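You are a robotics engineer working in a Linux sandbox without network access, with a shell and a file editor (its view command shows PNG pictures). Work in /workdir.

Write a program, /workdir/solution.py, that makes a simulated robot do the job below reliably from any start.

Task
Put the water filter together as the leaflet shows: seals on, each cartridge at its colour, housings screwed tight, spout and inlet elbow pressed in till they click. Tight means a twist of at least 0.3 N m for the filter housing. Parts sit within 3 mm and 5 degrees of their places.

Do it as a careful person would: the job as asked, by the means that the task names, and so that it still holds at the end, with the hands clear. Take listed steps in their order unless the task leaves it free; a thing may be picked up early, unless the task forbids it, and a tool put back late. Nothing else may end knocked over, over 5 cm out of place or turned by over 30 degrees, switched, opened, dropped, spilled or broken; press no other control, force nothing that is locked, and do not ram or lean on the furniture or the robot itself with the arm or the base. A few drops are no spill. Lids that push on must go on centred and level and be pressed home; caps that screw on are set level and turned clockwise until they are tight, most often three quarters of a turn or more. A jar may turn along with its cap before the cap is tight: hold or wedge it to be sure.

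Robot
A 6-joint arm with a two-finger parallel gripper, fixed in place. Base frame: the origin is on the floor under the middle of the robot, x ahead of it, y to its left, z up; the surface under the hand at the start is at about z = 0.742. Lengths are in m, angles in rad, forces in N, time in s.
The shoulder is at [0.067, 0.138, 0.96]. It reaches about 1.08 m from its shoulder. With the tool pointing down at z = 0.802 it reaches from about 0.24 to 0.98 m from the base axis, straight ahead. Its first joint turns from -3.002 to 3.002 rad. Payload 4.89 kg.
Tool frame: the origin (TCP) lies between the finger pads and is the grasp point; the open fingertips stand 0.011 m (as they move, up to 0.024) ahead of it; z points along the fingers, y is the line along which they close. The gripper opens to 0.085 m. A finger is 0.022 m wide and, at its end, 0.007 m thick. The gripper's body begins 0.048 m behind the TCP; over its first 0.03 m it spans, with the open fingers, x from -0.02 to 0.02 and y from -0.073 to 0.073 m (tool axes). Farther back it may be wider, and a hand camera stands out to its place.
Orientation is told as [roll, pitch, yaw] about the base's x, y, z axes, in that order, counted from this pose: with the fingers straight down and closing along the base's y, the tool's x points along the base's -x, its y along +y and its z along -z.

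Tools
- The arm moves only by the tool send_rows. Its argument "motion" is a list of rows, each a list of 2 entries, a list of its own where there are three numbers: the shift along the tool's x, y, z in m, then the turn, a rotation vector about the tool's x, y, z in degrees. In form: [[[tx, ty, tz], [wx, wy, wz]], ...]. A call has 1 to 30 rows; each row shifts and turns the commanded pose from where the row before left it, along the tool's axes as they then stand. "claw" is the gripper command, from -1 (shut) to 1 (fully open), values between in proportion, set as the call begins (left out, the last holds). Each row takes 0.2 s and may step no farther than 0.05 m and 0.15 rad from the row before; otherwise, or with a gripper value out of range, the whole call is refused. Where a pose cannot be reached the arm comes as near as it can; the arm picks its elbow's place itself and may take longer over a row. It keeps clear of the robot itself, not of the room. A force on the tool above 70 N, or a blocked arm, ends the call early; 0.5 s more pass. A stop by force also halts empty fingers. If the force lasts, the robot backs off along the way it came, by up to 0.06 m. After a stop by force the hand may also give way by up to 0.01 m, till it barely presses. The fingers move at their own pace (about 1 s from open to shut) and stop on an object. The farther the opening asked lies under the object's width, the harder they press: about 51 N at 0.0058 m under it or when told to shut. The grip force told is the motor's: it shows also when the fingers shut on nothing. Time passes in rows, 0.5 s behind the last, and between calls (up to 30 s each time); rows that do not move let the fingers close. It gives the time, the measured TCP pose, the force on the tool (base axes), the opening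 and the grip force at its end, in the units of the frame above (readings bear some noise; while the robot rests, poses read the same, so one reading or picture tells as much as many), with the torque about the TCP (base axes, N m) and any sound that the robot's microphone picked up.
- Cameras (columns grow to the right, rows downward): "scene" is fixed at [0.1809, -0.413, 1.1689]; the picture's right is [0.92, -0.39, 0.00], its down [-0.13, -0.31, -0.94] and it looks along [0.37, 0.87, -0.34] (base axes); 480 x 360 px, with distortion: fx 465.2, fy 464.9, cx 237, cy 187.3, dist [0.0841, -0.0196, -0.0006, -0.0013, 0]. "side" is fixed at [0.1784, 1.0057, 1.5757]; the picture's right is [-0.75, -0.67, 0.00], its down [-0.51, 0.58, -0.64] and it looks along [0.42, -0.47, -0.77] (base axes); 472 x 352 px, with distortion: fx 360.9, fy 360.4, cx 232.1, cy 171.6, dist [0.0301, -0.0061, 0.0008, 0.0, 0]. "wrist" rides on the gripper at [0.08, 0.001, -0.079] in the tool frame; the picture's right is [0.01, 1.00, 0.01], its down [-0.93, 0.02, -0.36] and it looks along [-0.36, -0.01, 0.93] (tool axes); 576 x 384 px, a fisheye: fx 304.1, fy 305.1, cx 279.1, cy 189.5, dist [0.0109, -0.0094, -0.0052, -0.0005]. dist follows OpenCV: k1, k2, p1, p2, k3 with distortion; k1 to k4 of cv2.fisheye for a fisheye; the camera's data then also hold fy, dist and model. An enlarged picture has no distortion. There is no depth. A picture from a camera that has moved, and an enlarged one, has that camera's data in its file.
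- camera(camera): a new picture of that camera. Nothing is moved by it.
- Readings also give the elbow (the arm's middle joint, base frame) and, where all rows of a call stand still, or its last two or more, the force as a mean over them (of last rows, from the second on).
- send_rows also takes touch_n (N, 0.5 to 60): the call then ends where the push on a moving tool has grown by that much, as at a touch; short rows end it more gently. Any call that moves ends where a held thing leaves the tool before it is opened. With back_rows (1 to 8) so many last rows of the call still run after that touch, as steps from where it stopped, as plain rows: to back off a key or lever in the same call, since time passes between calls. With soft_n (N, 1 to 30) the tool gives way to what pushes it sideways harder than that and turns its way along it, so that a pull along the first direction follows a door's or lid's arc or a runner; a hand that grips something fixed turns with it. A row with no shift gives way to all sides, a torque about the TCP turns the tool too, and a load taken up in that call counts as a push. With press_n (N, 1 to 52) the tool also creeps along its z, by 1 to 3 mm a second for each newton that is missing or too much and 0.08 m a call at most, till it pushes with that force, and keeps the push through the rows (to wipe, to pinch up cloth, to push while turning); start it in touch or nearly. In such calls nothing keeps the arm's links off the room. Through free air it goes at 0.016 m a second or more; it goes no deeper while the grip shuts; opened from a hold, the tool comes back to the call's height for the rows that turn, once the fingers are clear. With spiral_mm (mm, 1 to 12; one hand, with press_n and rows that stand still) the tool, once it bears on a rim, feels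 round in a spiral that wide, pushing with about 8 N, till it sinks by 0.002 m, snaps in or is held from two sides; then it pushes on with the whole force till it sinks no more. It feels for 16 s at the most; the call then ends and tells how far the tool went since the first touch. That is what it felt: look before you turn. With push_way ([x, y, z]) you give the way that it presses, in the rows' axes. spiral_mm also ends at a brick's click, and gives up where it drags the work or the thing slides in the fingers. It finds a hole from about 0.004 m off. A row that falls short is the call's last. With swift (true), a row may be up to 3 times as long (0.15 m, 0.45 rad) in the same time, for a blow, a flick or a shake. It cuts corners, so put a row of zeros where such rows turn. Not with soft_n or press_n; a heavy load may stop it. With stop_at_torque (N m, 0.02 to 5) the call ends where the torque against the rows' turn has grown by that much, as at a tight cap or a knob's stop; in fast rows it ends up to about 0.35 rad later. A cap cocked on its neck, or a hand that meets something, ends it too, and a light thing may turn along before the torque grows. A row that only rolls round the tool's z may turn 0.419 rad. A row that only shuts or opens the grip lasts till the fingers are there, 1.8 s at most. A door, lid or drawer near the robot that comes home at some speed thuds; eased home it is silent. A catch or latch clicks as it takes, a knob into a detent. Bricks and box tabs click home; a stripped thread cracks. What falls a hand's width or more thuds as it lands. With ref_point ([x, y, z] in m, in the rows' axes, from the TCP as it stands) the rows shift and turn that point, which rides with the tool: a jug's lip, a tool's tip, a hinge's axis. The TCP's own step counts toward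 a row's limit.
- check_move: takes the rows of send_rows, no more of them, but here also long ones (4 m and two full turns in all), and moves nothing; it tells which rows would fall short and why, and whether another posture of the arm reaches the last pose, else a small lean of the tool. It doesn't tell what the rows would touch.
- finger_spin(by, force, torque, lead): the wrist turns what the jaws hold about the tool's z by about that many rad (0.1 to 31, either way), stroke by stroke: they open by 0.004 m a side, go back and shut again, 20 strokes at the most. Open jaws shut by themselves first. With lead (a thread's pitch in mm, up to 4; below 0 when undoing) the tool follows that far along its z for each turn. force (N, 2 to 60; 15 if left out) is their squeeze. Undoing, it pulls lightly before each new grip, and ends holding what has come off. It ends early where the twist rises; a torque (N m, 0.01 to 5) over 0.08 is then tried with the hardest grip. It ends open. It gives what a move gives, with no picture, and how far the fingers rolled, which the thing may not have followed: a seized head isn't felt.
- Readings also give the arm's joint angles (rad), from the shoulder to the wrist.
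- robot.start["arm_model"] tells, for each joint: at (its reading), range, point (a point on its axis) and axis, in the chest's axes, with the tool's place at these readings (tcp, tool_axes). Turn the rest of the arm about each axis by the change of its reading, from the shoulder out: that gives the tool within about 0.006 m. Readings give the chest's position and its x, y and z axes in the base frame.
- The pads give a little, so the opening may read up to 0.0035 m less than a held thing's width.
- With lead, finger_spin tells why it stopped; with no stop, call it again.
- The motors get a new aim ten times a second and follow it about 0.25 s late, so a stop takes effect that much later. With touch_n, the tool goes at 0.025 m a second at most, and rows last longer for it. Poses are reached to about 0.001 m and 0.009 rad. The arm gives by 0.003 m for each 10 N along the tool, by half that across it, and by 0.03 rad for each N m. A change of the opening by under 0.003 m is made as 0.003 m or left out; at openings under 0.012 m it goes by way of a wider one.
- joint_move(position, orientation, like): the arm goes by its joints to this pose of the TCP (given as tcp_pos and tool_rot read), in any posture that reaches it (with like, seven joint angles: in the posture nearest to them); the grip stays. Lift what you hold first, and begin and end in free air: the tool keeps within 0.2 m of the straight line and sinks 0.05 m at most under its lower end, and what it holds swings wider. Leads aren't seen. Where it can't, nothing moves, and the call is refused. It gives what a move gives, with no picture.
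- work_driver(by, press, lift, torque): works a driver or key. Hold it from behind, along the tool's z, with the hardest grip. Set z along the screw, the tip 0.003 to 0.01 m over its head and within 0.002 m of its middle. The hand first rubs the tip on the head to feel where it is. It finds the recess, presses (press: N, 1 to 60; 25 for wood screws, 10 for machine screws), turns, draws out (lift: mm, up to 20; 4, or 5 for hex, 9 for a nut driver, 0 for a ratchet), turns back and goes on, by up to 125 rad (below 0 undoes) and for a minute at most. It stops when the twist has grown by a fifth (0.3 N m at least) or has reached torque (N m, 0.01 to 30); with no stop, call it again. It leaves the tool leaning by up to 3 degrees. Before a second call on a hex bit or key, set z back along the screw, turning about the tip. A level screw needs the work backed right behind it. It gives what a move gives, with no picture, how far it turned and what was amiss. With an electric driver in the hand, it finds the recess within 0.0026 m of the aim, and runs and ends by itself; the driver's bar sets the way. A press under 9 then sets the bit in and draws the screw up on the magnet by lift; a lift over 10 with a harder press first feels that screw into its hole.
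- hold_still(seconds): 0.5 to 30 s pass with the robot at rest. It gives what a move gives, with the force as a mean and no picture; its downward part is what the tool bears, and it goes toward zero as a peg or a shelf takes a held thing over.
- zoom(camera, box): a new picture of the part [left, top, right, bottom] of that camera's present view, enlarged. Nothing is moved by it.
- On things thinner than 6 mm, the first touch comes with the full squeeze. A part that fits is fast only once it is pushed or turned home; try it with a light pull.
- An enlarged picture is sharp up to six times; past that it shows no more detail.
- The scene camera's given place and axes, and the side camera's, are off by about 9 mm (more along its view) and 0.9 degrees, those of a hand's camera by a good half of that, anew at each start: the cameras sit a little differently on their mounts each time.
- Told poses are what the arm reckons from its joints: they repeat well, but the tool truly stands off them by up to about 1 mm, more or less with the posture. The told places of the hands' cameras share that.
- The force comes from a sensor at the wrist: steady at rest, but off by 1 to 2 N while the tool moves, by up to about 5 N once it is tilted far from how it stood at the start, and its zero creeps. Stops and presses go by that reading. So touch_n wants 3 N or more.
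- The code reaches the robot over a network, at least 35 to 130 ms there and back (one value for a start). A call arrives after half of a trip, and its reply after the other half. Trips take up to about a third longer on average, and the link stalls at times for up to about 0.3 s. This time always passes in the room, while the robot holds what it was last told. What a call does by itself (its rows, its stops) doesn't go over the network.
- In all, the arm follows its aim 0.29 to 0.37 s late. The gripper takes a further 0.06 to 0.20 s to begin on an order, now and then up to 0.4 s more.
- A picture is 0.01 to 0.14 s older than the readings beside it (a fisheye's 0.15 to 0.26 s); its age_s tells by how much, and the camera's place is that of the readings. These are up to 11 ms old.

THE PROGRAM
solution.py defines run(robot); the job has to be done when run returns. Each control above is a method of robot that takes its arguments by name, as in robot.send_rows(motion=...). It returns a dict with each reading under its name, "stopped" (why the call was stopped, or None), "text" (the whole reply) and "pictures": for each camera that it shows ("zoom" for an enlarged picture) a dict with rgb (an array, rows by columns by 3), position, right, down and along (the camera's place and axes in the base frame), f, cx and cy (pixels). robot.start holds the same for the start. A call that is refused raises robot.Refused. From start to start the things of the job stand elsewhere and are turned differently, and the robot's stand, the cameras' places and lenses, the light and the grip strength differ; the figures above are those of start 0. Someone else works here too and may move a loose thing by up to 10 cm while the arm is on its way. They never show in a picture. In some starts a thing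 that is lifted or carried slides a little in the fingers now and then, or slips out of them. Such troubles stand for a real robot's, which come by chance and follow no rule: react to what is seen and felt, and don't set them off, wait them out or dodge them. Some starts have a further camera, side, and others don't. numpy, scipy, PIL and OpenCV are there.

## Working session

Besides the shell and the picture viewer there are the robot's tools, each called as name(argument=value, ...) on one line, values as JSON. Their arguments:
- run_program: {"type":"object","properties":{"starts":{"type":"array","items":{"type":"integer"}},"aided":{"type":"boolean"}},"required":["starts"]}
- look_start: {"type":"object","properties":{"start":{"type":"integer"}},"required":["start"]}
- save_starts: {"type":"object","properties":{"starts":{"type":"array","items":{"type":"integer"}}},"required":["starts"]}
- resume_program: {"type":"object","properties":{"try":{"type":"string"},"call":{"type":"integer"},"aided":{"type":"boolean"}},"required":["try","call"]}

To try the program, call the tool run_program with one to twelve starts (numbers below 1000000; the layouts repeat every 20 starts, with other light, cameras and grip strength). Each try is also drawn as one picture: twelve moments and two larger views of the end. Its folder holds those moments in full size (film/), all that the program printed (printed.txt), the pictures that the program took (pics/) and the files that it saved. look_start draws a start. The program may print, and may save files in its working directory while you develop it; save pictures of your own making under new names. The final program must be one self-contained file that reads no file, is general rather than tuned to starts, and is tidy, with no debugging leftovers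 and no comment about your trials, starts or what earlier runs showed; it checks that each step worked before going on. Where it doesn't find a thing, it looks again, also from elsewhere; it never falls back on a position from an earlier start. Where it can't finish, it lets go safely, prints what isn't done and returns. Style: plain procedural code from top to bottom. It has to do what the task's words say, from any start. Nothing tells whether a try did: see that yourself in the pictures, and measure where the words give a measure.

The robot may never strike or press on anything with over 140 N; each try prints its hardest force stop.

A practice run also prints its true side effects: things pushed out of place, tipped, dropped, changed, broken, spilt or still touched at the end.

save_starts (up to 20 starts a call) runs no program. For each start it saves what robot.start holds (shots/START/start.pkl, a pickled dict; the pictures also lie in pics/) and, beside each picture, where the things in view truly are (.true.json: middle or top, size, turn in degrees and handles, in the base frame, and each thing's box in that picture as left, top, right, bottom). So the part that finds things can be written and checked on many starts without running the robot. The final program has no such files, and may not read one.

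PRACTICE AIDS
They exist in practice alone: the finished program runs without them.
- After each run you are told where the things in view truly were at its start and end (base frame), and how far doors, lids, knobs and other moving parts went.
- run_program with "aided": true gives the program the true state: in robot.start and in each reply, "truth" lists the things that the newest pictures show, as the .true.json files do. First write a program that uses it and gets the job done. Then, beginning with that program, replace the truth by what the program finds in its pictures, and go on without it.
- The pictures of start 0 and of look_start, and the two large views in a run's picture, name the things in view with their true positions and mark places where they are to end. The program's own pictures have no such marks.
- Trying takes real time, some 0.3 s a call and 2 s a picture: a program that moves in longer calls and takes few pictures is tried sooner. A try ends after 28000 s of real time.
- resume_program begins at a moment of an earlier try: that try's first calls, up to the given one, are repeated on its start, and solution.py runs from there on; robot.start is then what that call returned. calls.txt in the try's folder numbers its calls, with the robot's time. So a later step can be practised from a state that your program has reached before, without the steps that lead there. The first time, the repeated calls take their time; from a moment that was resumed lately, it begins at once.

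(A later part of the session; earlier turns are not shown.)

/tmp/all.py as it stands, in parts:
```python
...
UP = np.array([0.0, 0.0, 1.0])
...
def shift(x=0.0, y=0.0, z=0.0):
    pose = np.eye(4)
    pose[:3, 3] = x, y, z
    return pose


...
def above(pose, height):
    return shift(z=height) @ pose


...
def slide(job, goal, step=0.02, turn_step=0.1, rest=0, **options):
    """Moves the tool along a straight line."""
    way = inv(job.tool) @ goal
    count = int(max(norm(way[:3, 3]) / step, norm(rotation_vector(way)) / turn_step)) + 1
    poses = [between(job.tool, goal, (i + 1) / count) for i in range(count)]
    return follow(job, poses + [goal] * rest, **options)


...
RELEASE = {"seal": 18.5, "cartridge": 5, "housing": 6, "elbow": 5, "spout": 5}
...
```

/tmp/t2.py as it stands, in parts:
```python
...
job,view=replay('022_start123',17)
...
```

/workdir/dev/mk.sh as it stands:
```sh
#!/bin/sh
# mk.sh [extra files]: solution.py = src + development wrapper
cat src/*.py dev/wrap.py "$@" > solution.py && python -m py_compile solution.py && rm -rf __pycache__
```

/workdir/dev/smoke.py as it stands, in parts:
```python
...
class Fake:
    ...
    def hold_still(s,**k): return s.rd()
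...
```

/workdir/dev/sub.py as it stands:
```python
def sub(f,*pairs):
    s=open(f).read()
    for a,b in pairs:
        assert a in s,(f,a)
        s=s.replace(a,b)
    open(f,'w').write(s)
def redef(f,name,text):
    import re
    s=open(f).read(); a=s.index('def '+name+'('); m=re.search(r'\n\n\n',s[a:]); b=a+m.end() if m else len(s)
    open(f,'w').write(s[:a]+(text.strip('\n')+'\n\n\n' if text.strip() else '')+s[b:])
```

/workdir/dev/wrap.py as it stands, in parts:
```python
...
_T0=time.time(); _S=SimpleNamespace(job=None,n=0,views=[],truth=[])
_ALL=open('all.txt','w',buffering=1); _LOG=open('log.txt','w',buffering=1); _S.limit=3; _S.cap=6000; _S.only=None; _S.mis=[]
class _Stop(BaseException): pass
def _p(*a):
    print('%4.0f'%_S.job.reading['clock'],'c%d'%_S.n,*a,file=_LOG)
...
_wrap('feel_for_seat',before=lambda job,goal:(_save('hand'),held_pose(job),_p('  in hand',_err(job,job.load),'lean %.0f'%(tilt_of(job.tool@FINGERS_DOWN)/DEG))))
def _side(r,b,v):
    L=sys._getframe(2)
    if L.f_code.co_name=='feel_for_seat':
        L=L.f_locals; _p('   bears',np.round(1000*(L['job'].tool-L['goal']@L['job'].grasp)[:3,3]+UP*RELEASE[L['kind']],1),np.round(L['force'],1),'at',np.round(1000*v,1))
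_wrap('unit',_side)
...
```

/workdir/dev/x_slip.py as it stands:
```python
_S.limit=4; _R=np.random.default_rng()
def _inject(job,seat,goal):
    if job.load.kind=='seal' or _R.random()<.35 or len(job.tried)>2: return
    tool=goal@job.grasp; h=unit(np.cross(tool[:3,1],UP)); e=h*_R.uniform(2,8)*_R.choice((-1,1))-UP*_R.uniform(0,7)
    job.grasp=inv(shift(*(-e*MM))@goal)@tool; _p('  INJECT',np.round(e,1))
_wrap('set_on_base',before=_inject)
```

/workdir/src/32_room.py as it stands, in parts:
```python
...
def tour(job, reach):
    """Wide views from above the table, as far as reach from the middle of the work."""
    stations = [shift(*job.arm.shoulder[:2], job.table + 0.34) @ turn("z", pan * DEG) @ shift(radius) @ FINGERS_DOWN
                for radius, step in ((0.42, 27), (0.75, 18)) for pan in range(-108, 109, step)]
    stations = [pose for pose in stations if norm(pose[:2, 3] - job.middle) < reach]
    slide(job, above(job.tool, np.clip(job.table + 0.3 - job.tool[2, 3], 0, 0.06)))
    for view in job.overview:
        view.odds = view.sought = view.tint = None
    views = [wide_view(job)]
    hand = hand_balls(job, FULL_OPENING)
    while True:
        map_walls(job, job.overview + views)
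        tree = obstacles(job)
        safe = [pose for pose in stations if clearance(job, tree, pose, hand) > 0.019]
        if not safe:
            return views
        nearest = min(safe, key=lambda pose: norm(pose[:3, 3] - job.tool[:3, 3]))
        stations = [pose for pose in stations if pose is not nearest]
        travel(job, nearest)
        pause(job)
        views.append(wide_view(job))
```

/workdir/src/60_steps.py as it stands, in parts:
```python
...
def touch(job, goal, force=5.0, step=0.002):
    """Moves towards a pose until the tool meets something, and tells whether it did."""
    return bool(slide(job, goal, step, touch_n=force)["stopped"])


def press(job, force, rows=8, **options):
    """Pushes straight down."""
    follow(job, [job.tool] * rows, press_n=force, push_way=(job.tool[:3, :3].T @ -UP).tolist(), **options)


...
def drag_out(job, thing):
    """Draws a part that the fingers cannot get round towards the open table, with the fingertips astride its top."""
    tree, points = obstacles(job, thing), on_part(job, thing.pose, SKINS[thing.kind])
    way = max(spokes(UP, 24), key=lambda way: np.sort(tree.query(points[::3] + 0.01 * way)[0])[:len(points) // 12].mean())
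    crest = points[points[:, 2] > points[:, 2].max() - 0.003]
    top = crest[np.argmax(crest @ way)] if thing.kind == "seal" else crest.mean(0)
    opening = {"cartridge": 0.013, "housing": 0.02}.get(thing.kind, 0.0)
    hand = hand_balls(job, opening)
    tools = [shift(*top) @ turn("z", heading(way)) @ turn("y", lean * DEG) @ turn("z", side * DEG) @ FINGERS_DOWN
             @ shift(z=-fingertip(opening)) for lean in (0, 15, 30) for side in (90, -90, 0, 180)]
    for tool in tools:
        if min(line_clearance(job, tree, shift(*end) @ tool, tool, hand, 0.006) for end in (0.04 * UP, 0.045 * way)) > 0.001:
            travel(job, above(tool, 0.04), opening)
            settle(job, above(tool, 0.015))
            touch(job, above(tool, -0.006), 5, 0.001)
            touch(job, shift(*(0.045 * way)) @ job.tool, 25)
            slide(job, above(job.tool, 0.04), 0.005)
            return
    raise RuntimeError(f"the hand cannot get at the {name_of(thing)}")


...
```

```bash
cd /workdir && sed -i 's/^    for view in job.overview:$/    for view in job.overview:               # the earlier views now serve only to tell where the table is/' src/32_room.py && ls dev/x_* && cat > dev/x_res.py <<'E'
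import glob
def _resume(run_,n,tag,kinds=None,labels=None,count=99):
    global study_base,survey,install
    def study_base(job):
        d=pickle.load(open(glob.glob(f'/workdir/runs/{run_}/state_{n:04d}_{tag}.pkl')[0],'rb'))
        for k in('reading','tool','joints','arm'): d.pop(k)
        vars(job).update(d); job.done=[t for t in job.things if t.seat is not None]; job.seats={id(t):t.seat for t in job.done}
        for t in job.done: t.seat=None
        l=[l for l in open(f'/workdir/runs/{run_}/log.txt') if ' mm ' in l][0]
        return eval(l[l.index("('"):l.index("')")+2])
    survey=lambda job:None; i0=install; left=[count]
    def install(job,th,seat):
        if id(th) in job.seats: th.seat=job.seats[id(th)]; return
        if left[0]==0: raise _Stop('count')
        left[0]-=1; i0(job,th,seat)
E
echo "_resume('030_start151',630,'mishap',count=1); _S.limit=3" > /tmp/x.py; dev/mk.sh dev/x_res.py /tmp/x.py && python dev/smoke.py names
```

```text
dev/x_port.py
dev/x_slip.py
```

resume_program(try="030_start151", call=630, aided=true)

```text
start 151: the program crashed; ended at 885 s after 0 calls; force stops 0; side effects: none; picture: runs/031_start151/film.png
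truly, at the start (base frame, m): filter base middle [0.436, -0.058, 0.77], turned -169.0 degrees; housing seal middle [0.733, -0.011, 0.761], turned -95.0 degrees; white filter cartridge middle [0.443, 0.119, 0.789], turned -22.0 degrees; housing seal middle [0.727, -0.08, 0.761], turned -95.0 degrees; blue filter cartridge middle [0.698, 0.25, 0.789], turned -103.0 degrees; housing seal middle [0.721, -0.149, 0.761], turned -95.0 degrees; black filter cartridge middle [0.595, 0.21, 0.789], turned -107.0 degrees; filter housing middle [0.493, -0.197, 0.769], turned 2.0 degrees; filter housing middle [0.537, -0.46, 0.769], turned 28.0 degrees; filter housing middle [0.604, -0.32, 0.793], turned -113.0 degrees; filter spout middle [0.717, -0.339, 0.756], turned -86.0 degrees; inlet elbow middle [0.673, 0.066, 0.75], turned 92.0 degrees; seal holder middle [0.727, -0.08, 0.751], turned -95.0 degrees; spout holder middle [0.714, -0.261, 0.758], turned -86.0 degrees; elbow holder middle [0.762, 0.117, 0.758], turned -82.0 degrees; leaflet middle [0.951, -0.127, 0.884], turned -98.0 degrees
truly, at the end (base frame, m): filter base middle [0.436, -0.058, 0.77], turned -169.0 degrees; housing seal middle [0.355, -0.073, 0.779], turned -111.0 degrees; white filter cartridge middle [0.516, -0.043, 0.823], turned -25.0 degrees; housing seal middle [0.437, -0.058, 0.779], turned -105.0 degrees; blue filter cartridge middle [0.474, -0.131, 0.758], turned 91.0 degrees; housing seal middle [0.516, -0.044, 0.779], turned -108.0 degrees; black filter cartridge middle [0.595, 0.21, 0.789], turned -107.0 degrees; filter housing middle [0.495, -0.235, 0.769], turned -87.0 degrees; filter housing middle [0.537, -0.46, 0.769], turned 28.0 degrees; filter housing middle [0.604, -0.32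, 0.793], turned -113.0 degrees; filter spout middle [0.717, -0.339, 0.756], turned -86.0 degrees; inlet elbow middle [0.673, 0.066, 0.75], turned 92.0 degrees; seal holder middle [0.726, -0.08, 0.751], turned -95.0 degrees; spout holder middle [0.714, -0.261, 0.758], turned -86.0 degrees; elbow holder middle [0.762, 0.117, 0.758], turned -82.0 degrees; leaflet middle [0.951, -0.127, 0.884], turned -98.0 degrees
Traceback (most recent call last):
  File "solution.py", line 1987, in run
    _run(_Robot(robot))
    ~~~~^^^^^^^^^^^^^^^
  File "solution.py", line 1890, in run
    job = begin(robot)
  File "solution.py", line 1938, in g
    r=f(*a,**k)
  File "solution.py", line 1842, in begin
    job.camera = inv(job.tool) @ camera_pose(pictures["wrist"])
                                             ~~~~~~~~^^^^^^^^^
KeyError: 'wrist'
Traceback (most recent call last):
  File "solution.py", line 1990, in run
    job=_S.job; _save('end'); pickle.dump(_S.views,open('views.pkl','wb')); print('t %.0f real %.0f cpu %.0f'%(job.reading['clock'],time.time()-_T0,time.process_time()),'mishaps at',_S.mis)
                ~~~~~^^^^^^^
  File "solution.py", line 1943, in _save
    j=_S.job; d={k:v for k,v in vars(j).items() if k not in('robot','overview','lens')}
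                                ~~~~^^^
TypeError: vars() argument must have __dict__ attribute
```

```bash
cd /workdir && cat >> dev/x_res.py <<'E'
_run1=run
def run(robot):
    robot.start={**pickle.load(open('/workdir/shots/0/start.pkl','rb')),**robot.hold_still(seconds=.5),'pictures':{**pickle.load(open('/workdir/shots/0/start.pkl','rb'))['pictures'],**robot.camera(camera='wrist')['pictures']}}
    _run1(robot)
E
sed -i "s/for k in('reading','tool','joints','arm')/for k in('reading','tool','joints')/" dev/x_res.py; sed -i 's/_R.random()<.35/_R.random()<.1/' dev/x_slip.py; echo "_resume('030_start151',630,'mishap'); _S.limit=3" > /tmp/x.py; dev/mk.sh dev/x_slip.py dev/x_res.py /tmp/x.py && python dev/smoke.py names
```

```text
(no output)
```

resume_program(try="030_start151", call=630, aided=true)

```text
start 151: the program ran to its end; ended at 2008 s after 657 calls; force stops 0; side effects: none; picture: runs/032_start151/film.png
truly, at the start (base frame, m): filter base middle [0.436, -0.058, 0.77], turned -169.0 degrees; housing seal middle [0.733, -0.011, 0.761], turned -95.0 degrees; white filter cartridge middle [0.443, 0.119, 0.789], turned -22.0 degrees; housing seal middle [0.727, -0.08, 0.761], turned -95.0 degrees; blue filter cartridge middle [0.698, 0.25, 0.789], turned -103.0 degrees; housing seal middle [0.721, -0.149, 0.761], turned -95.0 degrees; black filter cartridge middle [0.595, 0.21, 0.789], turned -107.0 degrees; filter housing middle [0.493, -0.197, 0.769], turned 2.0 degrees; filter housing middle [0.537, -0.46, 0.769], turned 28.0 degrees; filter housing middle [0.604, -0.32, 0.793], turned -113.0 degrees; filter spout middle [0.717, -0.339, 0.756], turned -86.0 degrees; inlet elbow middle [0.673, 0.066, 0.75], turned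 92.0 degrees; seal holder middle [0.727, -0.08, 0.751], turned -95.0 degrees; spout holder middle [0.714, -0.261, 0.758], turned -86.0 degrees; elbow holder middle [0.762, 0.117, 0.758], turned -82.0 degrees; leaflet middle [0.951, -0.127, 0.884], turned -98.0 degrees
truly, at the end (base frame, m): filter base middle [0.435, -0.055, 0.77], turned -172.0 degrees; housing seal middle [0.353, -0.068, 0.779], turned -113.0 degrees; white filter cartridge middle [0.515, -0.043, 0.823], turned -27.0 degrees; housing seal middle [0.436, -0.056, 0.779], turned -107.0 degrees; blue filter cartridge middle [0.435, -0.055, 0.823], turned 79.0 degrees; housing seal middle [0.516, -0.044, 0.779], turned -110.0 degrees; black filter cartridge middle [0.354, -0.067, 0.823], turned -108.0 degrees; filter housing middle [0.516, -0.043, 0.832], turned 81.0 degrees; filter housing middle [0.435, -0.055, 0.832], turned -118.0 degrees; filter housing middle [0.354, -0.067, 0.832], turned -16.0 degrees; filter spout middle [0.288, -0.055, 0.85], turned -170.0 degrees; inlet elbow middle [0.586, -0.033, 0.803], turned -173.0 degrees
Mishap with the blue cartridge: the hand has no room to set the blue cartridge on the base
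Mishap with the housing: the housing is not where it was
The water filter is assembled.
t 2008 real 2716 cpu 53 mishaps at [59, 289]
```

```bash
cd /workdir; head -22 runs/032_start151/log.txt | cut -c1-150; awk '/INJECT/{printf "%s %s %s %s ", k,$4,$5,$6; n=0} /==/{k=$4} /bears/{n++} /seated/&&n>=0{print n; n=-1}' runs/032_start151/log.txt; sed -n 10,17p runs/032_start151/all.txt | cut -c1-150
```

```text
 886 c0 == blue cartridge real 2
 903 c16 measure blue cartridge True 0.84 (521.2 -130.0 758.7) t90 moved 1.6 err[0.9 0.5 0.4]
 903 c17 aside blue cartridge
 931 c31 measure blue cartridge True 0.78 (520.3 -130.6 759.8) t91 moved 1.6 err[0.  0.1 1.2]
 931 c31 aside blue cartridge
 958 c45 measure blue cartridge True 0.82 (428.3 -131.4 757.8) t89 moved 92.0 err[-0.4  0.   0.5]
 958 c45 aside blue cartridge
 984 c59 measure blue cartridge True 0.79 (428.8 -131.5 758.6) t89 moved 0.9 err[0.1 0.8 1.2]
 984 c59 MISHAP the hand has no room to set the blue cartridge on the base ['bring'] (618.0 -219.6 959.4) t175 0.0129 [-0.3, -0.1, -0.4]
 999 c69   base 0.95 moved 0.3 0.1deg err[-0.5  0.4  0.1]
1006 c77 measure blue cartridge True 0.79 (520.6 -130.5 758.6) t90 moved 91.8 err[-0.7  0.8  0.2]
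1006 c78 aside blue cartridge
1036 c92 measure blue cartridge True 0.79 (430.0 -136.0 758.2) t89 moved 90.8 err[0.3 0.7 0.9]
1036 c92 take blue cartridge w 34 cost 0.5 tilt 35 awk 3.6
1056 c103   taken dz 0.0 open 31.9
1056 c103   INJECT [-4.  -6.6 -4.2]
1062 c108   base moved False 0.69 200 [ 0.3 -0.1 -0. ]
1062 c108   in hand err[3.3 6.5 3.9] lean 54
1072 c113    bears [-0.   0.2 25.8] [-1.2 -1.  14. ] at [[[ 10.7   9.9   0. ]
  [ 10.2  10.2   0. ]
  [  9.8  10.4   0. ]
  ...
blue [-4. -6.6 -4.2] 1
black [ 6.9 -2.5 3
housing [ 0.5 -6.8 0
housing [-1.9 -1.6 -2. 0
housing [ 0.7 -4.5 0
elbow [ 1.5 -4.4 2
spout [-0.7 4. -0.4] 1
10 send_rows {'motion': 5} [ 494.6 -222.8  952.6] [0.6, 0.3, 0.7] [-0.08, 0.11, 0.0] 0.0 
11 hold_still {'seconds': 0.5} [ 494.5 -223.   952.5] [0.7, 0.4, 0.6] [-0.1, 0.11, 0.01] 0.0 
12 zoom {'camera': 'wrist', 'box': [183.66, 13.86, 347.67, 177.86]} [0] None None None 
13 check_move {'motion': 13} [0] None None None 
14 send_rows {'motion': 13} [533.   23.7 940. ] [-1.8, -0.7, -0.1] [0.06, -0.14, 0.19] 0.0 
15 hold_still {'seconds': 0.5} [533.   23.6 940. ] [-1.6, -0.4, 0.0] [0.04, -0.11, 0.17] 0.0 
16 zoom {'camera': 'wrist', 'box': [192.34, 20.53, 341.93, 170.12]} [0] None None None 
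17 camera {'camera': 'wrist'} [0] None None None 
```

```bash
cd /workdir && sed -n '19,24p;33,38p;80,85p' runs/032_start151/all.txt | cut -c1-170
```

```text
19 send_rows {'motion': 13, 'claw': -0.69} [ 478.3 -129.7  838.5] [-0.2, -0.3, 0.6] [0.03, 0.0, 0.0] 0.0129 
20 send_rows {'motion': 2} [ 478.2 -129.5  814.1] [0.2, 0.3, 1.4] [-0.05, 0.06, 0.02] 0.0129 
21 send_rows {'motion': 21, 'touch_n': 5} [ 478.4 -129.7  798.6] [0.1, 0.2, 1.4] [-0.04, 0.02, 0.01] 0.0129 stopped in row 20: the force on the tool changed by as much 
22 send_rows {'motion': 23, 'touch_n': 25} [ 490.1 -174.3  798.6] [-0.7, 0.5, -0.7] [-0.1, -0.06, 0.0] 0.0129 
23 send_rows {'motion': 9} [ 489.8 -174.1  837.9] [-0.6, 0.0, 0.1] [-0.01, -0.04, -0.01] 0.0129 
24 check_move {'motion': 6} [0] None None None 
33 send_rows {'motion': 11, 'claw': -0.69} [ 476.  -131.1  840.4] [0.1, -0.3, 0.4] [0.03, 0.04, 0.0] 0.0129 
34 send_rows {'motion': 2} [ 476.3 -130.3  815.5] [0.6, 0.4, -0.1] [-0.07, 0.11, 0.0] 0.0129 
35 send_rows {'motion': 22, 'touch_n': 5} [ 476.3 -130.4  798.5] [-0.1, -0.1, 0.3] [-0.03, 0.02, 0.0] 0.0129 stopped in row 20: the force on the tool changed by as much 
36 send_rows {'motion': 23, 'touch_n': 25} [ 488.  -174.9  798.4] [-0.6, 0.4, 0.6] [-0.08, -0.05, -0.01] 0.0129 
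37 send_rows {'motion': 8} [ 488.1 -174.8  838.5] [-0.1, 0.4, -0.3] [-0.06, 0.01, 0.0] 0.0129 
38 check_move {'motion': 6} [0] None None None 
80 send_rows {'motion': 21, 'claw': -0.69} [ 474.2 -131.3  840.2] [0.2, -0.6, 0.4] [0.1, 0.07, 0.01] 0.0129 
81 send_rows {'motion': 2} [ 474.7 -130.2  814.3] [0.2, 0.7, 0.7] [-0.09, 0.06, 0.01] 0.0129 
82 send_rows {'motion': 22, 'touch_n': 5} [ 474.9 -130.5  798.5] [-0.4, -0.7, 0.3] [0.09, -0.03, 0.01] 0.0129 stopped in row 19: the force on the tool changed by as much 
83 send_rows {'motion': 23, 'touch_n': 25} [ 485.8 -174.7  798.7] [0.1, -0.6, 0.5] [0.09, 0.04, -0.01] 0.0129 
84 send_rows {'motion': 9} [ 485.6 -174.6  838. ] [0.2, -0.3, -0.1] [0.03, 0.06, 0.0] 0.0129 
85 check_move {'motion': 6} [0] None None None 
```

```bash
cd /workdir && python - <<'E'
exec(open('dev/sub.py').read())
sub('src/60_steps.py',("""            touch(job, shift(*(0.045 * way)) @ job.tool, 25)
            slide(job, above(job.tool, 0.04), 0.005)""","""            press(job, 7)
            touch(job, shift(*(0.045 * way)) @ job.tool, 25, 0.0015)
            slide(job, above(job.tool, 0.04), 0.005)"""),
('{"cartridge": 0.013, "housing": 0.02}','{"cartridge": 0.014, "housing": 0.022}'))
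sub('dev/wrap.py',("""def _side(r,b,v):
    L=sys._getframe(2)
    if L.f_code.co_name=='feel_for_seat':
        L=L.f_locals; _p('   bears',np.round(1000*(L['job'].tool-L['goal']@L['job'].grasp)[:3,3]+UP*RELEASE[L['kind']],1),np.round(L['force'],1),'at',np.round(1000*v,1))""","""def _side(r,b,v):
    L=sys._getframe(2)
    if L.f_code.co_name=='feel_for_seat':
        L=L.f_locals; _p('   bears',np.round(1000*(L['job'].tool-L['goal']@L['job'].grasp)[:3,3]+UP*RELEASE[L['kind']],1),np.round(L['force'],1),'at',np.round(L['side'][:2],1))"""))
E
echo "_resume('030_start151',630,'mishap',count=1); _S.limit=1" > /tmp/x.py; dev/mk.sh dev/x_res.py /tmp/x.py && python dev/smoke.py names
```

```text
(no output)
```

resume_program(try="030_start151", call=630, aided=true)

```text
start 151: the program ran to its end; ended at 1016 s after 76 calls; force stops 0; side effects: none; picture: runs/033_start151/film.png
truly, at the start (base frame, m): filter base middle [0.436, -0.058, 0.77], turned -169.0 degrees; housing seal middle [0.733, -0.011, 0.761], turned -95.0 degrees; white filter cartridge middle [0.443, 0.119, 0.789], turned -22.0 degrees; housing seal middle [0.727, -0.08, 0.761], turned -95.0 degrees; blue filter cartridge middle [0.698, 0.25, 0.789], turned -103.0 degrees; housing seal middle [0.721, -0.149, 0.761], turned -95.0 degrees; black filter cartridge middle [0.595, 0.21, 0.789], turned -107.0 degrees; filter housing middle [0.493, -0.197, 0.769], turned 2.0 degrees; filter housing middle [0.537, -0.46, 0.769], turned 28.0 degrees; filter housing middle [0.604, -0.32, 0.793], turned -113.0 degrees; filter spout middle [0.717, -0.339, 0.756], turned -86.0 degrees; inlet elbow middle [0.673, 0.066, 0.75], turned 92.0 degrees; seal holder middle [0.727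, -0.08, 0.751], turned -95.0 degrees; spout holder middle [0.714, -0.261, 0.758], turned -86.0 degrees; elbow holder middle [0.762, 0.117, 0.758], turned -82.0 degrees; leaflet middle [0.951, -0.127, 0.884], turned -98.0 degrees
truly, at the end (base frame, m): filter base middle [0.436, -0.058, 0.77], turned -169.0 degrees; housing seal middle [0.355, -0.073, 0.779], turned -111.0 degrees; white filter cartridge middle [0.516, -0.043, 0.823], turned -25.0 degrees; housing seal middle [0.437, -0.058, 0.779], turned -105.0 degrees; blue filter cartridge middle [0.436, -0.058, 0.823], turned -178.0 degrees; housing seal middle [0.516, -0.044, 0.779], turned -108.0 degrees; black filter cartridge middle [0.595, 0.21, 0.789], turned -107.0 degrees; filter housing middle [0.495, -0.234, 0.768], turned -87.0 degrees; filter housing middle [0.537, -0.46, 0.769], turned 28.0 degrees; filter housing middle [0.604, -0.32, 0.793], turned -113.0 degrees; filter spout middle [0.717, -0.339, 0.756], turned -86.0 degrees; inlet elbow middle [0.673, 0.066, 0.75], turned 92.0 degrees; seal holder middle [0.726, -0.08, 0.751], turned -95.0 degrees; spout holder middle [0.714, -0.261, 0.758], turned -86.0 degrees; elbow holder middle [0.762, 0.117, 0.758], turned -82.0 degrees
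dev stop: count
t 1016 real 162 cpu 19 mishaps at []
```

```bash
cd /workdir; head -22 runs/033_start151/log.txt | cut -c1-150; sed -n '19,25p' runs/033_start151/all.txt | cut -c1-170
```

```text
 886 c0 == blue cartridge real 2
 903 c16 measure blue cartridge True 0.85 (521.2 -130.1 758.6) t90 moved 1.6 err[1.  0.3 0.3]
 914 c25 measure housing True 0.63 (604.0 -320.3 743.6) t1 moved 2.4 err[-0.2  0.5  1. ]
 914 c25 aside blue cartridge
 958 c48 measure blue cartridge True 0.81 (530.5 -172.5 758.8) t90 moved 43.5 err[-0.8  0.5  0.7]
 958 c48 take blue cartridge w 34 cost 0.0 tilt 30 awk 4.9
 985 c59   taken dz -0.0 open 31.9
 992 c63   base moved False 0.95 127 [ 0.1 -0.4 -0. ]
 992 c63   in hand err[0.  0.4 0.7] lean 60
 999 c65   seated (-0.3 0.4 12.9) t0 [-1.4, 0.4, 0.0]
1016 c74   push 35 proud -0.4
19 send_rows {'motion': 11} [ 667.3 -208.5  965.7] [-1.2, -0.6, 0.3] [0.09, -0.1, 0.11] 0.0 
20 hold_still {'seconds': 0.5} [ 667.3 -208.5  965.5] [-0.8, -0.7, 0.2] [0.08, -0.05, 0.06] 0.0 
21 zoom {'camera': 'wrist', 'box': [172.68, 2.48, 356.71, 186.51]} [0] None None None 
22 check_move {'motion': 9} [0] None None None 
23 send_rows {'motion': 9} [ 575.  -427.2  997.2] [-0.4, -0.5, 0.1] [0.07, -0.02, 0.0] 0.0 
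24 hold_still {'seconds': 0.5} [ 575.1 -427.   997.2] [-0.3, -0.8, 0.1] [0.11, 0.0, -0.01] 0.0 
25 zoom {'camera': 'wrist', 'box': [329.49, 4.56, 513.39, 188.46]} [0] None None None 
```

```bash
cd /workdir && sed -i 's/_S.limit=3; _S.cap=6000/_S.limit=9; _S.cap=11000/' dev/wrap.py && dev/mk.sh && OMP_NUM_THREADS=1 timeout 500 python dev/smoke.py 2>&1 | tail -5 | cut -c1-200
```

```text
The water filter is assembled.
801 calls
```

run_program(starts=[200,201,202,203,204,205,206,207,208,209])

```text
start 200: the program ran to its end; ended at 110 s after 70 calls; force stops 0; side effects: none; picture: runs/034_start200/film.png
truly, at the start (base frame, m): filter base middle [0.572, 0.523, 0.771], turned -95.0 degrees; housing seal middle [0.716, 0.601, 0.76], turned -86.0 degrees; white filter cartridge middle [0.424, 0.643, 0.79], turned 133.0 degrees; housing seal middle [0.721, 0.527, 0.76], turned -86.0 degrees; blue filter cartridge middle [0.656, 0.789, 0.79], turned 106.0 degrees; housing seal middle [0.727, 0.453, 0.76], turned -86.0 degrees; black filter cartridge middle [0.444, 0.793, 0.79], turned -148.0 degrees; filter housing middle [0.53, 0.224, 0.77], turned -73.0 degrees; filter housing middle [0.721, 0.165, 0.77], turned 101.0 degrees; filter housing middle [0.776, 0.351, 0.77], turned 17.0 degrees; filter spout middle [0.566, 0.071, 0.76], turned -129.0 degrees; inlet elbow middle [0.815, 0.674, 0.751], turned 123.0 degrees; spout holder middle [0.587, 0.068, 0.758], turned 96.0 degrees
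truly, at the end (base frame, m): filter base middle [0.572, 0.523, 0.771], turned -95.0 degrees; housing seal middle [0.716, 0.601, 0.76], turned -86.0 degrees; white filter cartridge middle [0.424, 0.643, 0.79], turned 133.0 degrees; housing seal middle [0.721, 0.527, 0.76], turned -86.0 degrees; blue filter cartridge middle [0.656, 0.789, 0.79], turned 106.0 degrees; housing seal middle [0.727, 0.453, 0.76], turned -86.0 degrees; black filter cartridge middle [0.444, 0.793, 0.79], turned -148.0 degrees; filter housing middle [0.53, 0.224, 0.77], turned -73.0 degrees; filter housing middle [0.721, 0.165, 0.77], turned 101.0 degrees; filter housing middle [0.776, 0.351, 0.77], turned 17.0 degrees; filter spout middle [0.566, 0.071, 0.76], turned -129.0 degrees; inlet elbow middle [0.815, 0.674, 0.751], turned 123.0 degrees; elbow holder middle [0.755, 0.786, 0.758], turned 95.0 degrees; seal holder middle [0.721, 0.527, 0.75], turned -86.0 degrees; leaflet middle [0.95, 0.565, 0.867], turned -87.0 degrees
Traceback (most recent call last):
  File "solution.py", line 1939, in g
    r=f(*a,**k)
  File "solution.py", line 1272, in survey
    search(job, thing)
    ~~~~~~^^^^^^^^^^^^
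  File "solution.py", line 1226, in search
    if measure(job, thing, leniency):
       ~~~~~~~^^^^^^^^^^^^^^^^^^^^^^
  File "solution.py", line 1938, in g
    b=before(*a,**k) if before else None
      ~~~~~~^^^^^^^^
TypeError: <lambda>() takes 2 positional arguments but 3 were given
t 110 real 293 cpu 53 mishaps at []

start 201: the program ran to its end; ended at 1438 s after 844 calls; force stops 0; side effects: none; picture: runs/034_start201/film.png
truly, at the start (base frame, m): filter base middle [0.55, 0.134, 0.779], turned 115.0 degrees; housing seal middle [0.772, 0.199, 0.768], turned -80.0 degrees; white filter cartridge middle [0.386, 0.309, 0.799], turned -109.0 degrees; housing seal middle [0.785, 0.123, 0.768], turned -80.0 degrees; blue filter cartridge middle [0.672, 0.516, 0.799], turned -133.0 degrees; housing seal middle [0.798, 0.048, 0.768], turned -80.0 degrees; black filter cartridge middle [0.549, -0.085, 0.799], turned 100.0 degrees; filter housing middle [0.581, 0.401, 0.803], turned -78.0 degrees; filter housing middle [0.597, -0.222, 0.777], turned -55.0 degrees; filter housing middle [0.755, -0.179, 0.777], turned -10.0 degrees; filter spout middle [0.778, -0.073, 0.842], turned -83.0 degrees; inlet elbow middle [0.76, 0.304, 0.757], turned 34.0 degrees; spout holder middle [0.802, -0.07, 0.765], turned -83.0 degrees
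truly, at the end (base frame, m): filter base middle [0.55, 0.135, 0.779], turned 115.0 degrees; housing seal middle [0.587, 0.054, 0.788], turned -77.0 degrees; white filter cartridge middle [0.588, 0.054, 0.836], turned -116.0 degrees; housing seal middle [0.513, 0.214, 0.788], turned -60.0 degrees; blue filter cartridge middle [0.55, 0.135, 0.836], turned -128.0 degrees; housing seal middle [0.55, 0.134, 0.788], turned -70.0 degrees; black filter cartridge middle [0.513, 0.215, 0.836], turned 101.0 degrees; filter housing middle [0.512, 0.215, 0.846], turned 62.0 degrees; filter housing middle [0.55, 0.135, 0.846], turned 164.0 degrees; filter housing middle [0.587, 0.054, 0.846], turned 99.0 degrees; filter spout middle [0.578, 0.207, 0.798], turned -157.0 degrees; inlet elbow middle [0.62, -0.015, 0.814], turned 116.0 degrees
Mishap with the spout: the spout does not stand in its port
Traceback (most recent call last):
  File "solution.py", line 1656, in bring
    locate(job, thing)
    ~~~~~~^^^^^^^^^^^^
  File "solution.py", line 1239, in locate
    if search(job, thing, leniency):
       ~~~~~~^^^^^^^^^^^^^^^^^^^^^^
  File "solution.py", line 1226, in search
    if measure(job, thing, leniency):
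       ~~~~~~~^^^^^^^^^^^^^^^^^^^^^^
  File "solution.py", line 1938, in g
    b=before(*a,**k) if before else None
      ~~~~~~^^^^^^^^
TypeError: <lambda>() takes 2 positional arguments but 3 were given
t 1438 real 3625 cpu 192 mishaps at [768]

start 202: the program ran to its end; ended at 1353 s after 832 calls; force stops 0; side effects: none; picture: runs/034_start202/film.png
truly, at the start (base frame, m): filter base middle [0.625, -0.007, 0.771], turned -83.0 degrees; housing seal middle [0.776, 0.101, 0.76], turned -93.0 degrees; white filter cartridge middle [0.774, 0.219, 0.79], turned -77.0 degrees; housing seal middle [0.773, 0.029, 0.76], turned -93.0 degrees; blue filter cartridge middle [0.57, 0.253, 0.79], turned 125.0 degrees; housing seal middle [0.77, -0.042, 0.76], turned -93.0 degrees; black filter cartridge middle [0.845, 0.214, 0.79], turned 154.0 degrees; filter housing middle [0.48, -0.242, 0.769], turned -75.0 degrees; filter housing middle [0.57, -0.405, 0.769], turned 47.0 degrees; filter housing middle [0.708, -0.258, 0.769], turned -163.0 degrees; filter spout middle [0.816, -0.239, 0.751], turned -139.0 degrees; inlet elbow middle [0.927, 0.224, 0.75], turned -88.0 degrees; seal holder middle [0.773, 0.029, 0.75], turned -93.0 degrees; spout holder middle [0.843, -0.156, 0.758], turned -150.0 degrees
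truly, at the end (base frame, m): filter base middle [0.624, -0.005, 0.771], turned -83.0 degrees; housing seal middle [0.625, -0.005, 0.78], turned -77.0 degrees; white filter cartridge middle [0.613, 0.08, 0.826], turned -75.0 degrees; housing seal middle [0.636, -0.089, 0.78], turned -76.0 degrees; blue filter cartridge middle [0.624, -0.005, 0.826], turned 123.0 degrees; housing seal middle [0.613, 0.079, 0.78], turned -107.0 degrees; black filter cartridge middle [0.635, -0.089, 0.826], turned 161.0 degrees; filter housing middle [0.613, 0.08, 0.835], turned 25.0 degrees; filter housing middle [0.635, -0.089, 0.835], turned 80.0 degrees; filter housing middle [0.624, -0.005, 0.835], turned 167.0 degrees; filter spout middle [0.62, -0.156, 0.854], turned -84.0 degrees; inlet elbow middle [0.603, 0.152, 0.805], turned -81.0 degrees; spout holder middle [0.843, -0.156, 0.758], turned -150.0 degrees; seal holder middle [0.774, 0.027, 0.75], turned -93.0 degrees
Mishap with the housing: the housing is not where it was
The water filter is assembled.
t 1352 real 3220 cpu 112 mishaps at [388]

start 203: the program ran to its end; ended at 1602 s after 1050 calls; force stops 0; side effects: none; picture: runs/034_start203/film.png
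truly, at the start (base frame, m): filter base middle [0.445, 0.132, 0.76], turned -17.0 degrees; housing seal middle [0.672, 0.323, 0.75], turned -77.0 degrees; white filter cartridge middle [0.488, 0.433, 0.779], turned 93.0 degrees; housing seal middle [0.69, 0.25, 0.75], turned -77.0 degrees; blue filter cartridge middle [0.506, 0.354, 0.779], turned -149.0 degrees; housing seal middle [0.707, 0.177, 0.75], turned -77.0 degrees; black filter cartridge middle [0.389, 0.526, 0.779], turned 73.0 degrees; filter housing middle [0.651, 0.456, 0.759], turned 90.0 degrees; filter housing middle [0.535, -0.033, 0.759], turned -51.0 degrees; filter housing middle [0.663, -0.021, 0.759], turned -163.0 degrees; filter spout middle [0.767, 0.087, 0.748], turned -78.0 degrees; inlet elbow middle [0.731, -0.224, 0.74], turned 89.0 degrees
truly, at the end (base frame, m): filter base middle [0.442, 0.129, 0.76], turned -22.0 degrees; housing seal middle [0.52, 0.097, 0.769], turned -90.0 degrees; white filter cartridge middle [0.365, 0.161, 0.814], turned 82.0 degrees; housing seal middle [0.443, 0.129, 0.769], turned -75.0 degrees; blue filter cartridge middle [0.443, 0.129, 0.814], turned -150.0 degrees; housing seal middle [0.366, 0.16, 0.769], turned -101.0 degrees; black filter cartridge middle [0.519, 0.098, 0.814], turned 62.0 degrees; filter housing middle [0.365, 0.161, 0.823], turned 172.0 degrees; filter housing middle [0.442, 0.129, 0.823], turned -22.0 degrees; filter housing middle [0.519, 0.098, 0.823], turned -11.0 degrees; filter spout middle [0.57, 0.053, 0.841], turned -20.0 degrees; inlet elbow middle [0.299, 0.188, 0.794], turned -21.0 degrees; elbow holder middle [0.673, -0.15, 0.748], turned -59.0 degrees; spout holder middle [0.749, 0.068, 0.748], turned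 -77.0 degrees; seal holder middle [0.69, 0.25, 0.74], turned -77.0 degrees
Mishap with the seal: the seal does not lie flat round its neck
Mishap with the seal: the fingers stopped short of their hold
Mishap with the seal: the fingers stopped short of their hold
Mishap with the seal: the hand cannot get at the seal
The water filter is assembled.
t 1602 real 2787 cpu 155 mishaps at [136, 185, 213, 252]

start 204: the program ran to its end; ended at 1333 s after 809 calls; force stops 0; side effects: none; picture: runs/034_start204/film.png
truly, at the start (base frame, m): filter base middle [0.669, 0.186, 0.765], turned 106.0 degrees; housing seal middle [0.856, 0.239, 0.756], turned -92.0 degrees; white filter cartridge middle [0.641, 0.51, 0.784], turned 5.0 degrees; housing seal middle [0.853, 0.169, 0.756], turned -92.0 degrees; blue filter cartridge middle [0.762, 0.289, 0.784], turned 175.0 degrees; housing seal middle [0.85, 0.098, 0.756], turned -92.0 degrees; black filter cartridge middle [0.611, 0.432, 0.784], turned -103.0 degrees; filter housing middle [0.517, -0.07, 0.764], turned 172.0 degrees; filter housing middle [0.879, 0.379, 0.764], turned 9.0 degrees; filter housing middle [0.848, -0.18, 0.764], turned -26.0 degrees; filter spout middle [0.839, -0.045, 0.754], turned -96.0 degrees; inlet elbow middle [0.595, -0.179, 0.759], turned 23.0 degrees; elbow holder middle [0.605, -0.217, 0.753], turned -47.0 degrees
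truly, at the end (base frame, m): filter base middle [0.669, 0.186, 0.765], turned 106.0 degrees; housing seal middle [0.647, 0.265, 0.774], turned -102.0 degrees; white filter cartridge middle [0.692, 0.106, 0.819], turned 0.0 degrees; housing seal middle [0.669, 0.185, 0.774], turned -71.0 degrees; blue filter cartridge middle [0.67, 0.186, 0.819], turned -179.0 degrees; housing seal middle [0.692, 0.105, 0.774], turned -101.0 degrees; black filter cartridge middle [0.647, 0.266, 0.821], turned -107.0 degrees; filter housing middle [0.669, 0.186, 0.828], turned 48.0 degrees; filter housing middle [0.692, 0.106, 0.828], turned -174.0 degrees; filter housing middle [0.646, 0.266, 0.828], turned 16.0 degrees; filter spout middle [0.651, 0.332, 0.846], turned 105.0 degrees; inlet elbow middle [0.711, 0.038, 0.799], turned 107.0 degrees; seal holder middle [0.855, 0.169, 0.746], turned -93.0 degrees
The water filter is assembled.
t 1333 real 2980 cpu 117 mishaps at []

start 205: the program ran to its end; ended at 1546 s after 873 calls; force stops 0; side effects: none; picture: runs/034_start205/film.png
truly, at the start (base frame, m): filter base middle [0.377, -0.457, 0.762], turned 130.0 degrees; housing seal middle [0.588, -0.609, 0.752], turned -130.0 degrees; white filter cartridge middle [0.517, -0.249, 0.782], turned 56.0 degrees; housing seal middle [0.54, -0.667, 0.752], turned -130.0 degrees; blue filter cartridge middle [0.623, -0.214, 0.782], turned -90.0 degrees; housing seal middle [0.492, -0.725, 0.752], turned -130.0 degrees; black filter cartridge middle [0.615, -0.425, 0.782], turned -55.0 degrees; filter housing middle [0.212, -0.609, 0.761], turned 42.0 degrees; filter housing middle [0.206, -0.822, 0.786], turned -153.0 degrees; filter housing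 middle [0.339, -0.701, 0.761], turned -128.0 degrees; filter spout middle [0.435, -0.848, 0.75], turned -80.0 degrees; inlet elbow middle [0.692, -0.543, 0.751], turned 49.0 degrees
truly, at the end (base frame, m): filter base middle [0.377, -0.458, 0.762], turned 130.0 degrees; housing seal middle [0.434, -0.525, 0.772], turned -132.0 degrees; white filter cartridge middle [0.434, -0.526, 0.819], turned 49.0 degrees; housing seal middle [0.321, -0.392, 0.772], turned -141.0 degrees; blue filter cartridge middle [0.378, -0.459, 0.82], turned -94.0 degrees; housing seal middle [0.378, -0.458, 0.772], turned -137.0 degrees; black filter cartridge middle [0.321, -0.392, 0.82], turned -46.0 degrees; filter housing middle [0.433, -0.525, 0.828], turned 128.0 degrees; filter housing middle [0.321, -0.391, 0.828], turned 167.0 degrees; filter housing middle [0.377, -0.458, 0.828], turned 177.0 degrees; filter spout middle [0.296, -0.324, 0.847], turned 130.0 degrees; inlet elbow middle [0.482, -0.583, 0.797], turned 132.0 degrees; elbow holder middle [0.688, -0.5, 0.749], turned -93.0 degrees
The water filter is assembled.
t 1546 real 3579 cpu 185 mishaps at []

start 206: the program ran to its end; ended at 1613 s after 1013 calls; force stops 0; side effects: none; picture: runs/034_start206/film.png
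truly, at the start (base frame, m): filter base middle [0.458, 0.162, 0.759], turned 178.0 degrees; housing seal middle [0.707, 0.331, 0.751], turned -83.0 degrees; white filter cartridge middle [0.404, 0.502, 0.777], turned -117.0 degrees; housing seal middle [0.717, 0.256, 0.751], turned -83.0 degrees; blue filter cartridge middle [0.339, 0.46, 0.777], turned 98.0 degrees; housing seal middle [0.726, 0.18, 0.751], turned -83.0 degrees; black filter cartridge middle [0.544, 0.473, 0.777], turned -57.0 degrees; filter housing middle [0.478, -0.012, 0.757], turned -41.0 degrees; filter housing middle [0.686, -0.113, 0.757], turned 129.0 degrees; filter housing middle [0.609, 0.053, 0.757], turned -174.0 degrees; filter spout middle [0.758, 0.059, 0.747], turned 48.0 degrees; inlet elbow middle [0.676, 0.449, 0.753], turned -109.0 degrees; seal holder middle [0.717, 0.256, 0.74], turned -83.0 degrees; elbow holder middle [0.688, 0.459, 0.747], turned -112.0 degrees; leaflet middle [0.919, 0.261, 0.873], turned -80.0 degrees; spout holder middle [0.774, 0.043, 0.747], turned -64.0 degrees
truly, at the end (base frame, m): filter base middle [0.458, 0.164, 0.759], turned 177.0 degrees; housing seal middle [0.539, 0.159, 0.768], turned -98.0 degrees; white filter cartridge middle [0.539, 0.159, 0.811], turned -120.0 degrees; housing seal middle [0.459, 0.164, 0.768], turned -68.0 degrees; blue filter cartridge middle [0.458, 0.163, 0.811], turned 169.0 degrees; housing seal middle [0.378, 0.169, 0.768], turned -76.0 degrees; black filter cartridge middle [0.378, 0.168, 0.811], turned -56.0 degrees; filter housing middle [0.458, 0.164, 0.82], turned 102.0 degrees; filter housing middle [0.378, 0.168, 0.82], turned -11.0 degrees; filter housing middle [0.538, 0.159, 0.82], turned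 33.0 degrees; filter spout middle [0.318, 0.193, 0.837], turned 176.0 degrees; inlet elbow middle [0.607, 0.155, 0.791], turned 177.0 degrees; elbow holder middle [0.688, 0.458, 0.747], turned -113.0 degrees
Mishap with the seal: the seal does not lie flat round its neck
Mishap with the seal: the hand cannot get at the seal
Mishap with the seal: the seal does not lie flat round its neck
Mishap with the seal: the seal does not lie flat round its neck
Mishap with the blue cartridge: stopped in row 8: the held thing left the tool
The water filter is assembled.
t 1612 real 3219 cpu 135 mishaps at [246, 265, 303, 340, 444]

start 207: the program ran to its end; ended at 1829 s after 1196 calls; force stops 0; side effects: none; picture: runs/034_start207/film.png
truly, at the start (base frame, m): filter base middle [0.329, -0.528, 0.765], turned -119.0 degrees; housing seal middle [0.487, -0.801, 0.757], turned -172.0 degrees; white filter cartridge middle [0.693, -0.651, 0.783], turned -51.0 degrees; housing seal middle [0.407, -0.813, 0.757], turned -172.0 degrees; blue filter cartridge middle [0.606, -0.589, 0.783], turned 6.0 degrees; housing seal middle [0.326, -0.824, 0.757], turned -172.0 degrees; black filter cartridge middle [0.555, -0.496, 0.783], turned 20.0 degrees; filter housing middle [0.142, -0.624, 0.764], turned -92.0 degrees; filter housing middle [0.005, -0.5, 0.764], turned 149.0 degrees; filter housing middle [0.086, -0.784, 0.764], turned 146.0 degrees; filter spout middle [0.225, -0.822, 0.755], turned -19.0 degrees; inlet elbow middle [0.521, -0.668, 0.746], turned 41.0 degrees
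truly, at the end (base frame, m): filter base middle [0.329, -0.528, 0.765], turned -119.0 degrees; housing seal middle [0.291, -0.597, 0.774], turned -167.0 degrees; white filter cartridge middle [0.367, -0.46, 0.816], turned -51.0 degrees; housing seal middle [0.328, -0.529, 0.774], turned -154.0 degrees; blue filter cartridge middle [0.329, -0.529, 0.816], turned 6.0 degrees; housing seal middle [0.367, -0.46, 0.774], turned -172.0 degrees; black filter cartridge middle [0.291, -0.598, 0.816], turned 25.0 degrees; filter housing middle [0.367, -0.46, 0.825], turned 93.0 degrees; filter housing middle [0.29, -0.597, 0.825], turned -77.0 degrees; filter housing middle [0.329, -0.528, 0.825], turned -91.0 degrees; filter spout middle [0.243, -0.639, 0.842], turned -120.0 degrees; inlet elbow middle [0.4, -0.4, 0.797], turned -121.0 degrees; spout holder middle [0.212, -0.793, 0.753], turned -168.0 degrees; seal holder middle [0.404, -0.816, 0.747], turned -172.0 degrees
Mishap with the seal: the seal does not lie flat round its neck
Mishap with the seal: the hand cannot get at the seal
Mishap with the spout: the spout has not clicked in the right way round
Mishap with the spout: the spout does not stand in its port
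The water filter is assembled.
t 1829 real 3804 cpu 175 mishaps at [247, 291, 968, 1022]

start 208: the program ran to its end; ended at 1442 s after 833 calls; force stops 0; side effects: none; picture: runs/034_start208/film.png
truly, at the start (base frame, m): filter base middle [0.502, 0.069, 0.767], turned -68.0 degrees; housing seal middle [0.68, 0.142, 0.757], turned -92.0 degrees; white filter cartridge middle [0.414, 0.353, 0.786], turned -118.0 degrees; housing seal middle [0.677, 0.067, 0.757], turned -92.0 degrees; blue filter cartridge middle [0.647, 0.361, 0.786], turned -91.0 degrees; housing seal middle [0.674, -0.008, 0.757], turned -92.0 degrees; black filter cartridge middle [0.69, 0.401, 0.786], turned 2.0 degrees; filter housing middle [0.471, -0.185, 0.766], turned -104.0 degrees; filter housing middle [0.366, -0.141, 0.766], turned 33.0 degrees; filter housing middle [0.556, -0.306, 0.766], turned 149.0 degrees; filter spout middle [0.705, -0.074, 0.762], turned -92.0 degrees; inlet elbow middle [0.72, 0.322, 0.748], turned 62.0 degrees; seal holder middle [0.677, 0.067, 0.747], turned -92.0 degrees; spout holder middle [0.721, -0.151, 0.755], turned -120.0 degrees; leaflet middle [0.961, -0.002, 0.873], turned -98.0 degrees
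truly, at the end (base frame, m): filter base middle [0.501, 0.07, 0.767], turned -68.0 degrees; housing seal middle [0.472, 0.145, 0.776], turned -95.0 degrees; white filter cartridge middle [0.471, 0.145, 0.82], turned -124.0 degrees; housing seal middle [0.502, 0.069, 0.776], turned -123.0 degrees; blue filter cartridge middle [0.502, 0.069, 0.82], turned -93.0 degrees; housing seal middle [0.531, -0.006, 0.776], turned -77.0 degrees; black filter cartridge middle [0.532, -0.006, 0.82], turned 5.0 degrees; filter housing middle [0.471, 0.145, 0.829], turned 83.0 degrees; filter housing middle [0.501, 0.07, 0.829], turned 82.0 degrees; filter housing middle [0.532, -0.006, 0.829], turned 12.0 degrees; filter spout middle [0.535, -0.072, 0.847], turned -68.0 degrees; inlet elbow middle [0.445, 0.21, 0.8], turned -68.0 degrees; spout holder middle [0.721, -0.151, 0.755], turned -120.0 degrees; seal holder middle [0.677, 0.067, 0.747], turned -92.0 degrees
The water filter is assembled.
t 1442 real 2460 cpu 159 mishaps at []

start 209: the program ran to its end; ended at 499 s after 375 calls; force stops 0; side effects: none; picture: runs/034_start209/film.png
truly, at the start (base frame, m): filter base middle [0.551, -0.282, 0.772], turned -12.0 degrees; housing seal middle [0.754, -0.474, 0.759], turned -139.0 degrees; white filter cartridge middle [0.904, -0.18, 0.792], turned 97.0 degrees; housing seal middle [0.699, -0.522, 0.759], turned -139.0 degrees; blue filter cartridge middle [0.924, -0.379, 0.792], turned 80.0 degrees; housing seal middle [0.643, -0.569, 0.758], turned -139.0 degrees; black filter cartridge middle [0.793, -0.13, 0.792], turned 57.0 degrees; filter housing middle [0.34, -0.396, 0.77], turned 123.0 degrees; filter housing middle [0.223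, -0.566, 0.77], turned 101.0 degrees; filter housing middle [0.386, -0.649, 0.77], turned -63.0 degrees; filter spout middle [0.575, -0.601, 0.765], turned 107.0 degrees; inlet elbow middle [0.912, -0.449, 0.765], turned -2.0 degrees; spout holder middle [0.54, -0.605, 0.758], turned -149.0 degrees
truly, at the end (base frame, m): filter base middle [0.551, -0.282, 0.772], turned -12.0 degrees; housing seal middle [0.463, -0.263, 0.782], turned -154.0 degrees; white filter cartridge middle [0.904, -0.18, 0.792], turned 97.0 degrees; housing seal middle [0.551, -0.282, 0.782], turned -158.0 degrees; blue filter cartridge middle [0.924, -0.379, 0.792], turned 80.0 degrees; housing seal middle [0.644, -0.569, 0.758], turned -139.0 degrees; black filter cartridge middle [0.793, -0.13, 0.792], turned 57.0 degrees; filter housing middle [0.34, -0.396, 0.77], turned 123.0 degrees; filter housing middle [0.223, -0.566, 0.77], turned 101.0 degrees; filter housing middle [0.386, -0.649, 0.77], turned -63.0 degrees; filter spout middle [0.589, -0.056, 0.75], turned 73.0 degrees; inlet elbow middle [0.912, -0.449, 0.765], turned -2.0 degrees; elbow holder middle [0.881, -0.45, 0.758], turned -102.0 degrees; seal holder middle [0.699, -0.522, 0.749], turned -139.0 degrees
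Mishap with the seal: the seal does not lie flat round its neck
Traceback (most recent call last):
  File "solution.py", line 1656, in bring
    locate(job, thing)
    ~~~~~~^^^^^^^^^^^^
  File "solution.py", line 1239, in locate
    if search(job, thing, leniency):
       ~~~~~~^^^^^^^^^^^^^^^^^^^^^^
  File "solution.py", line 1226, in search
    if measure(job, thing, leniency):
       ~~~~~~~^^^^^^^^^^^^^^^^^^^^^^
  File "solution.py", line 1938, in g
    b=before(*a,**k) if before else None
      ~~~~~~^^^^^^^^
TypeError: <lambda>() takes 2 positional arguments but 3 were given
t 499 real 651 cpu 103 mishaps at [303]
```

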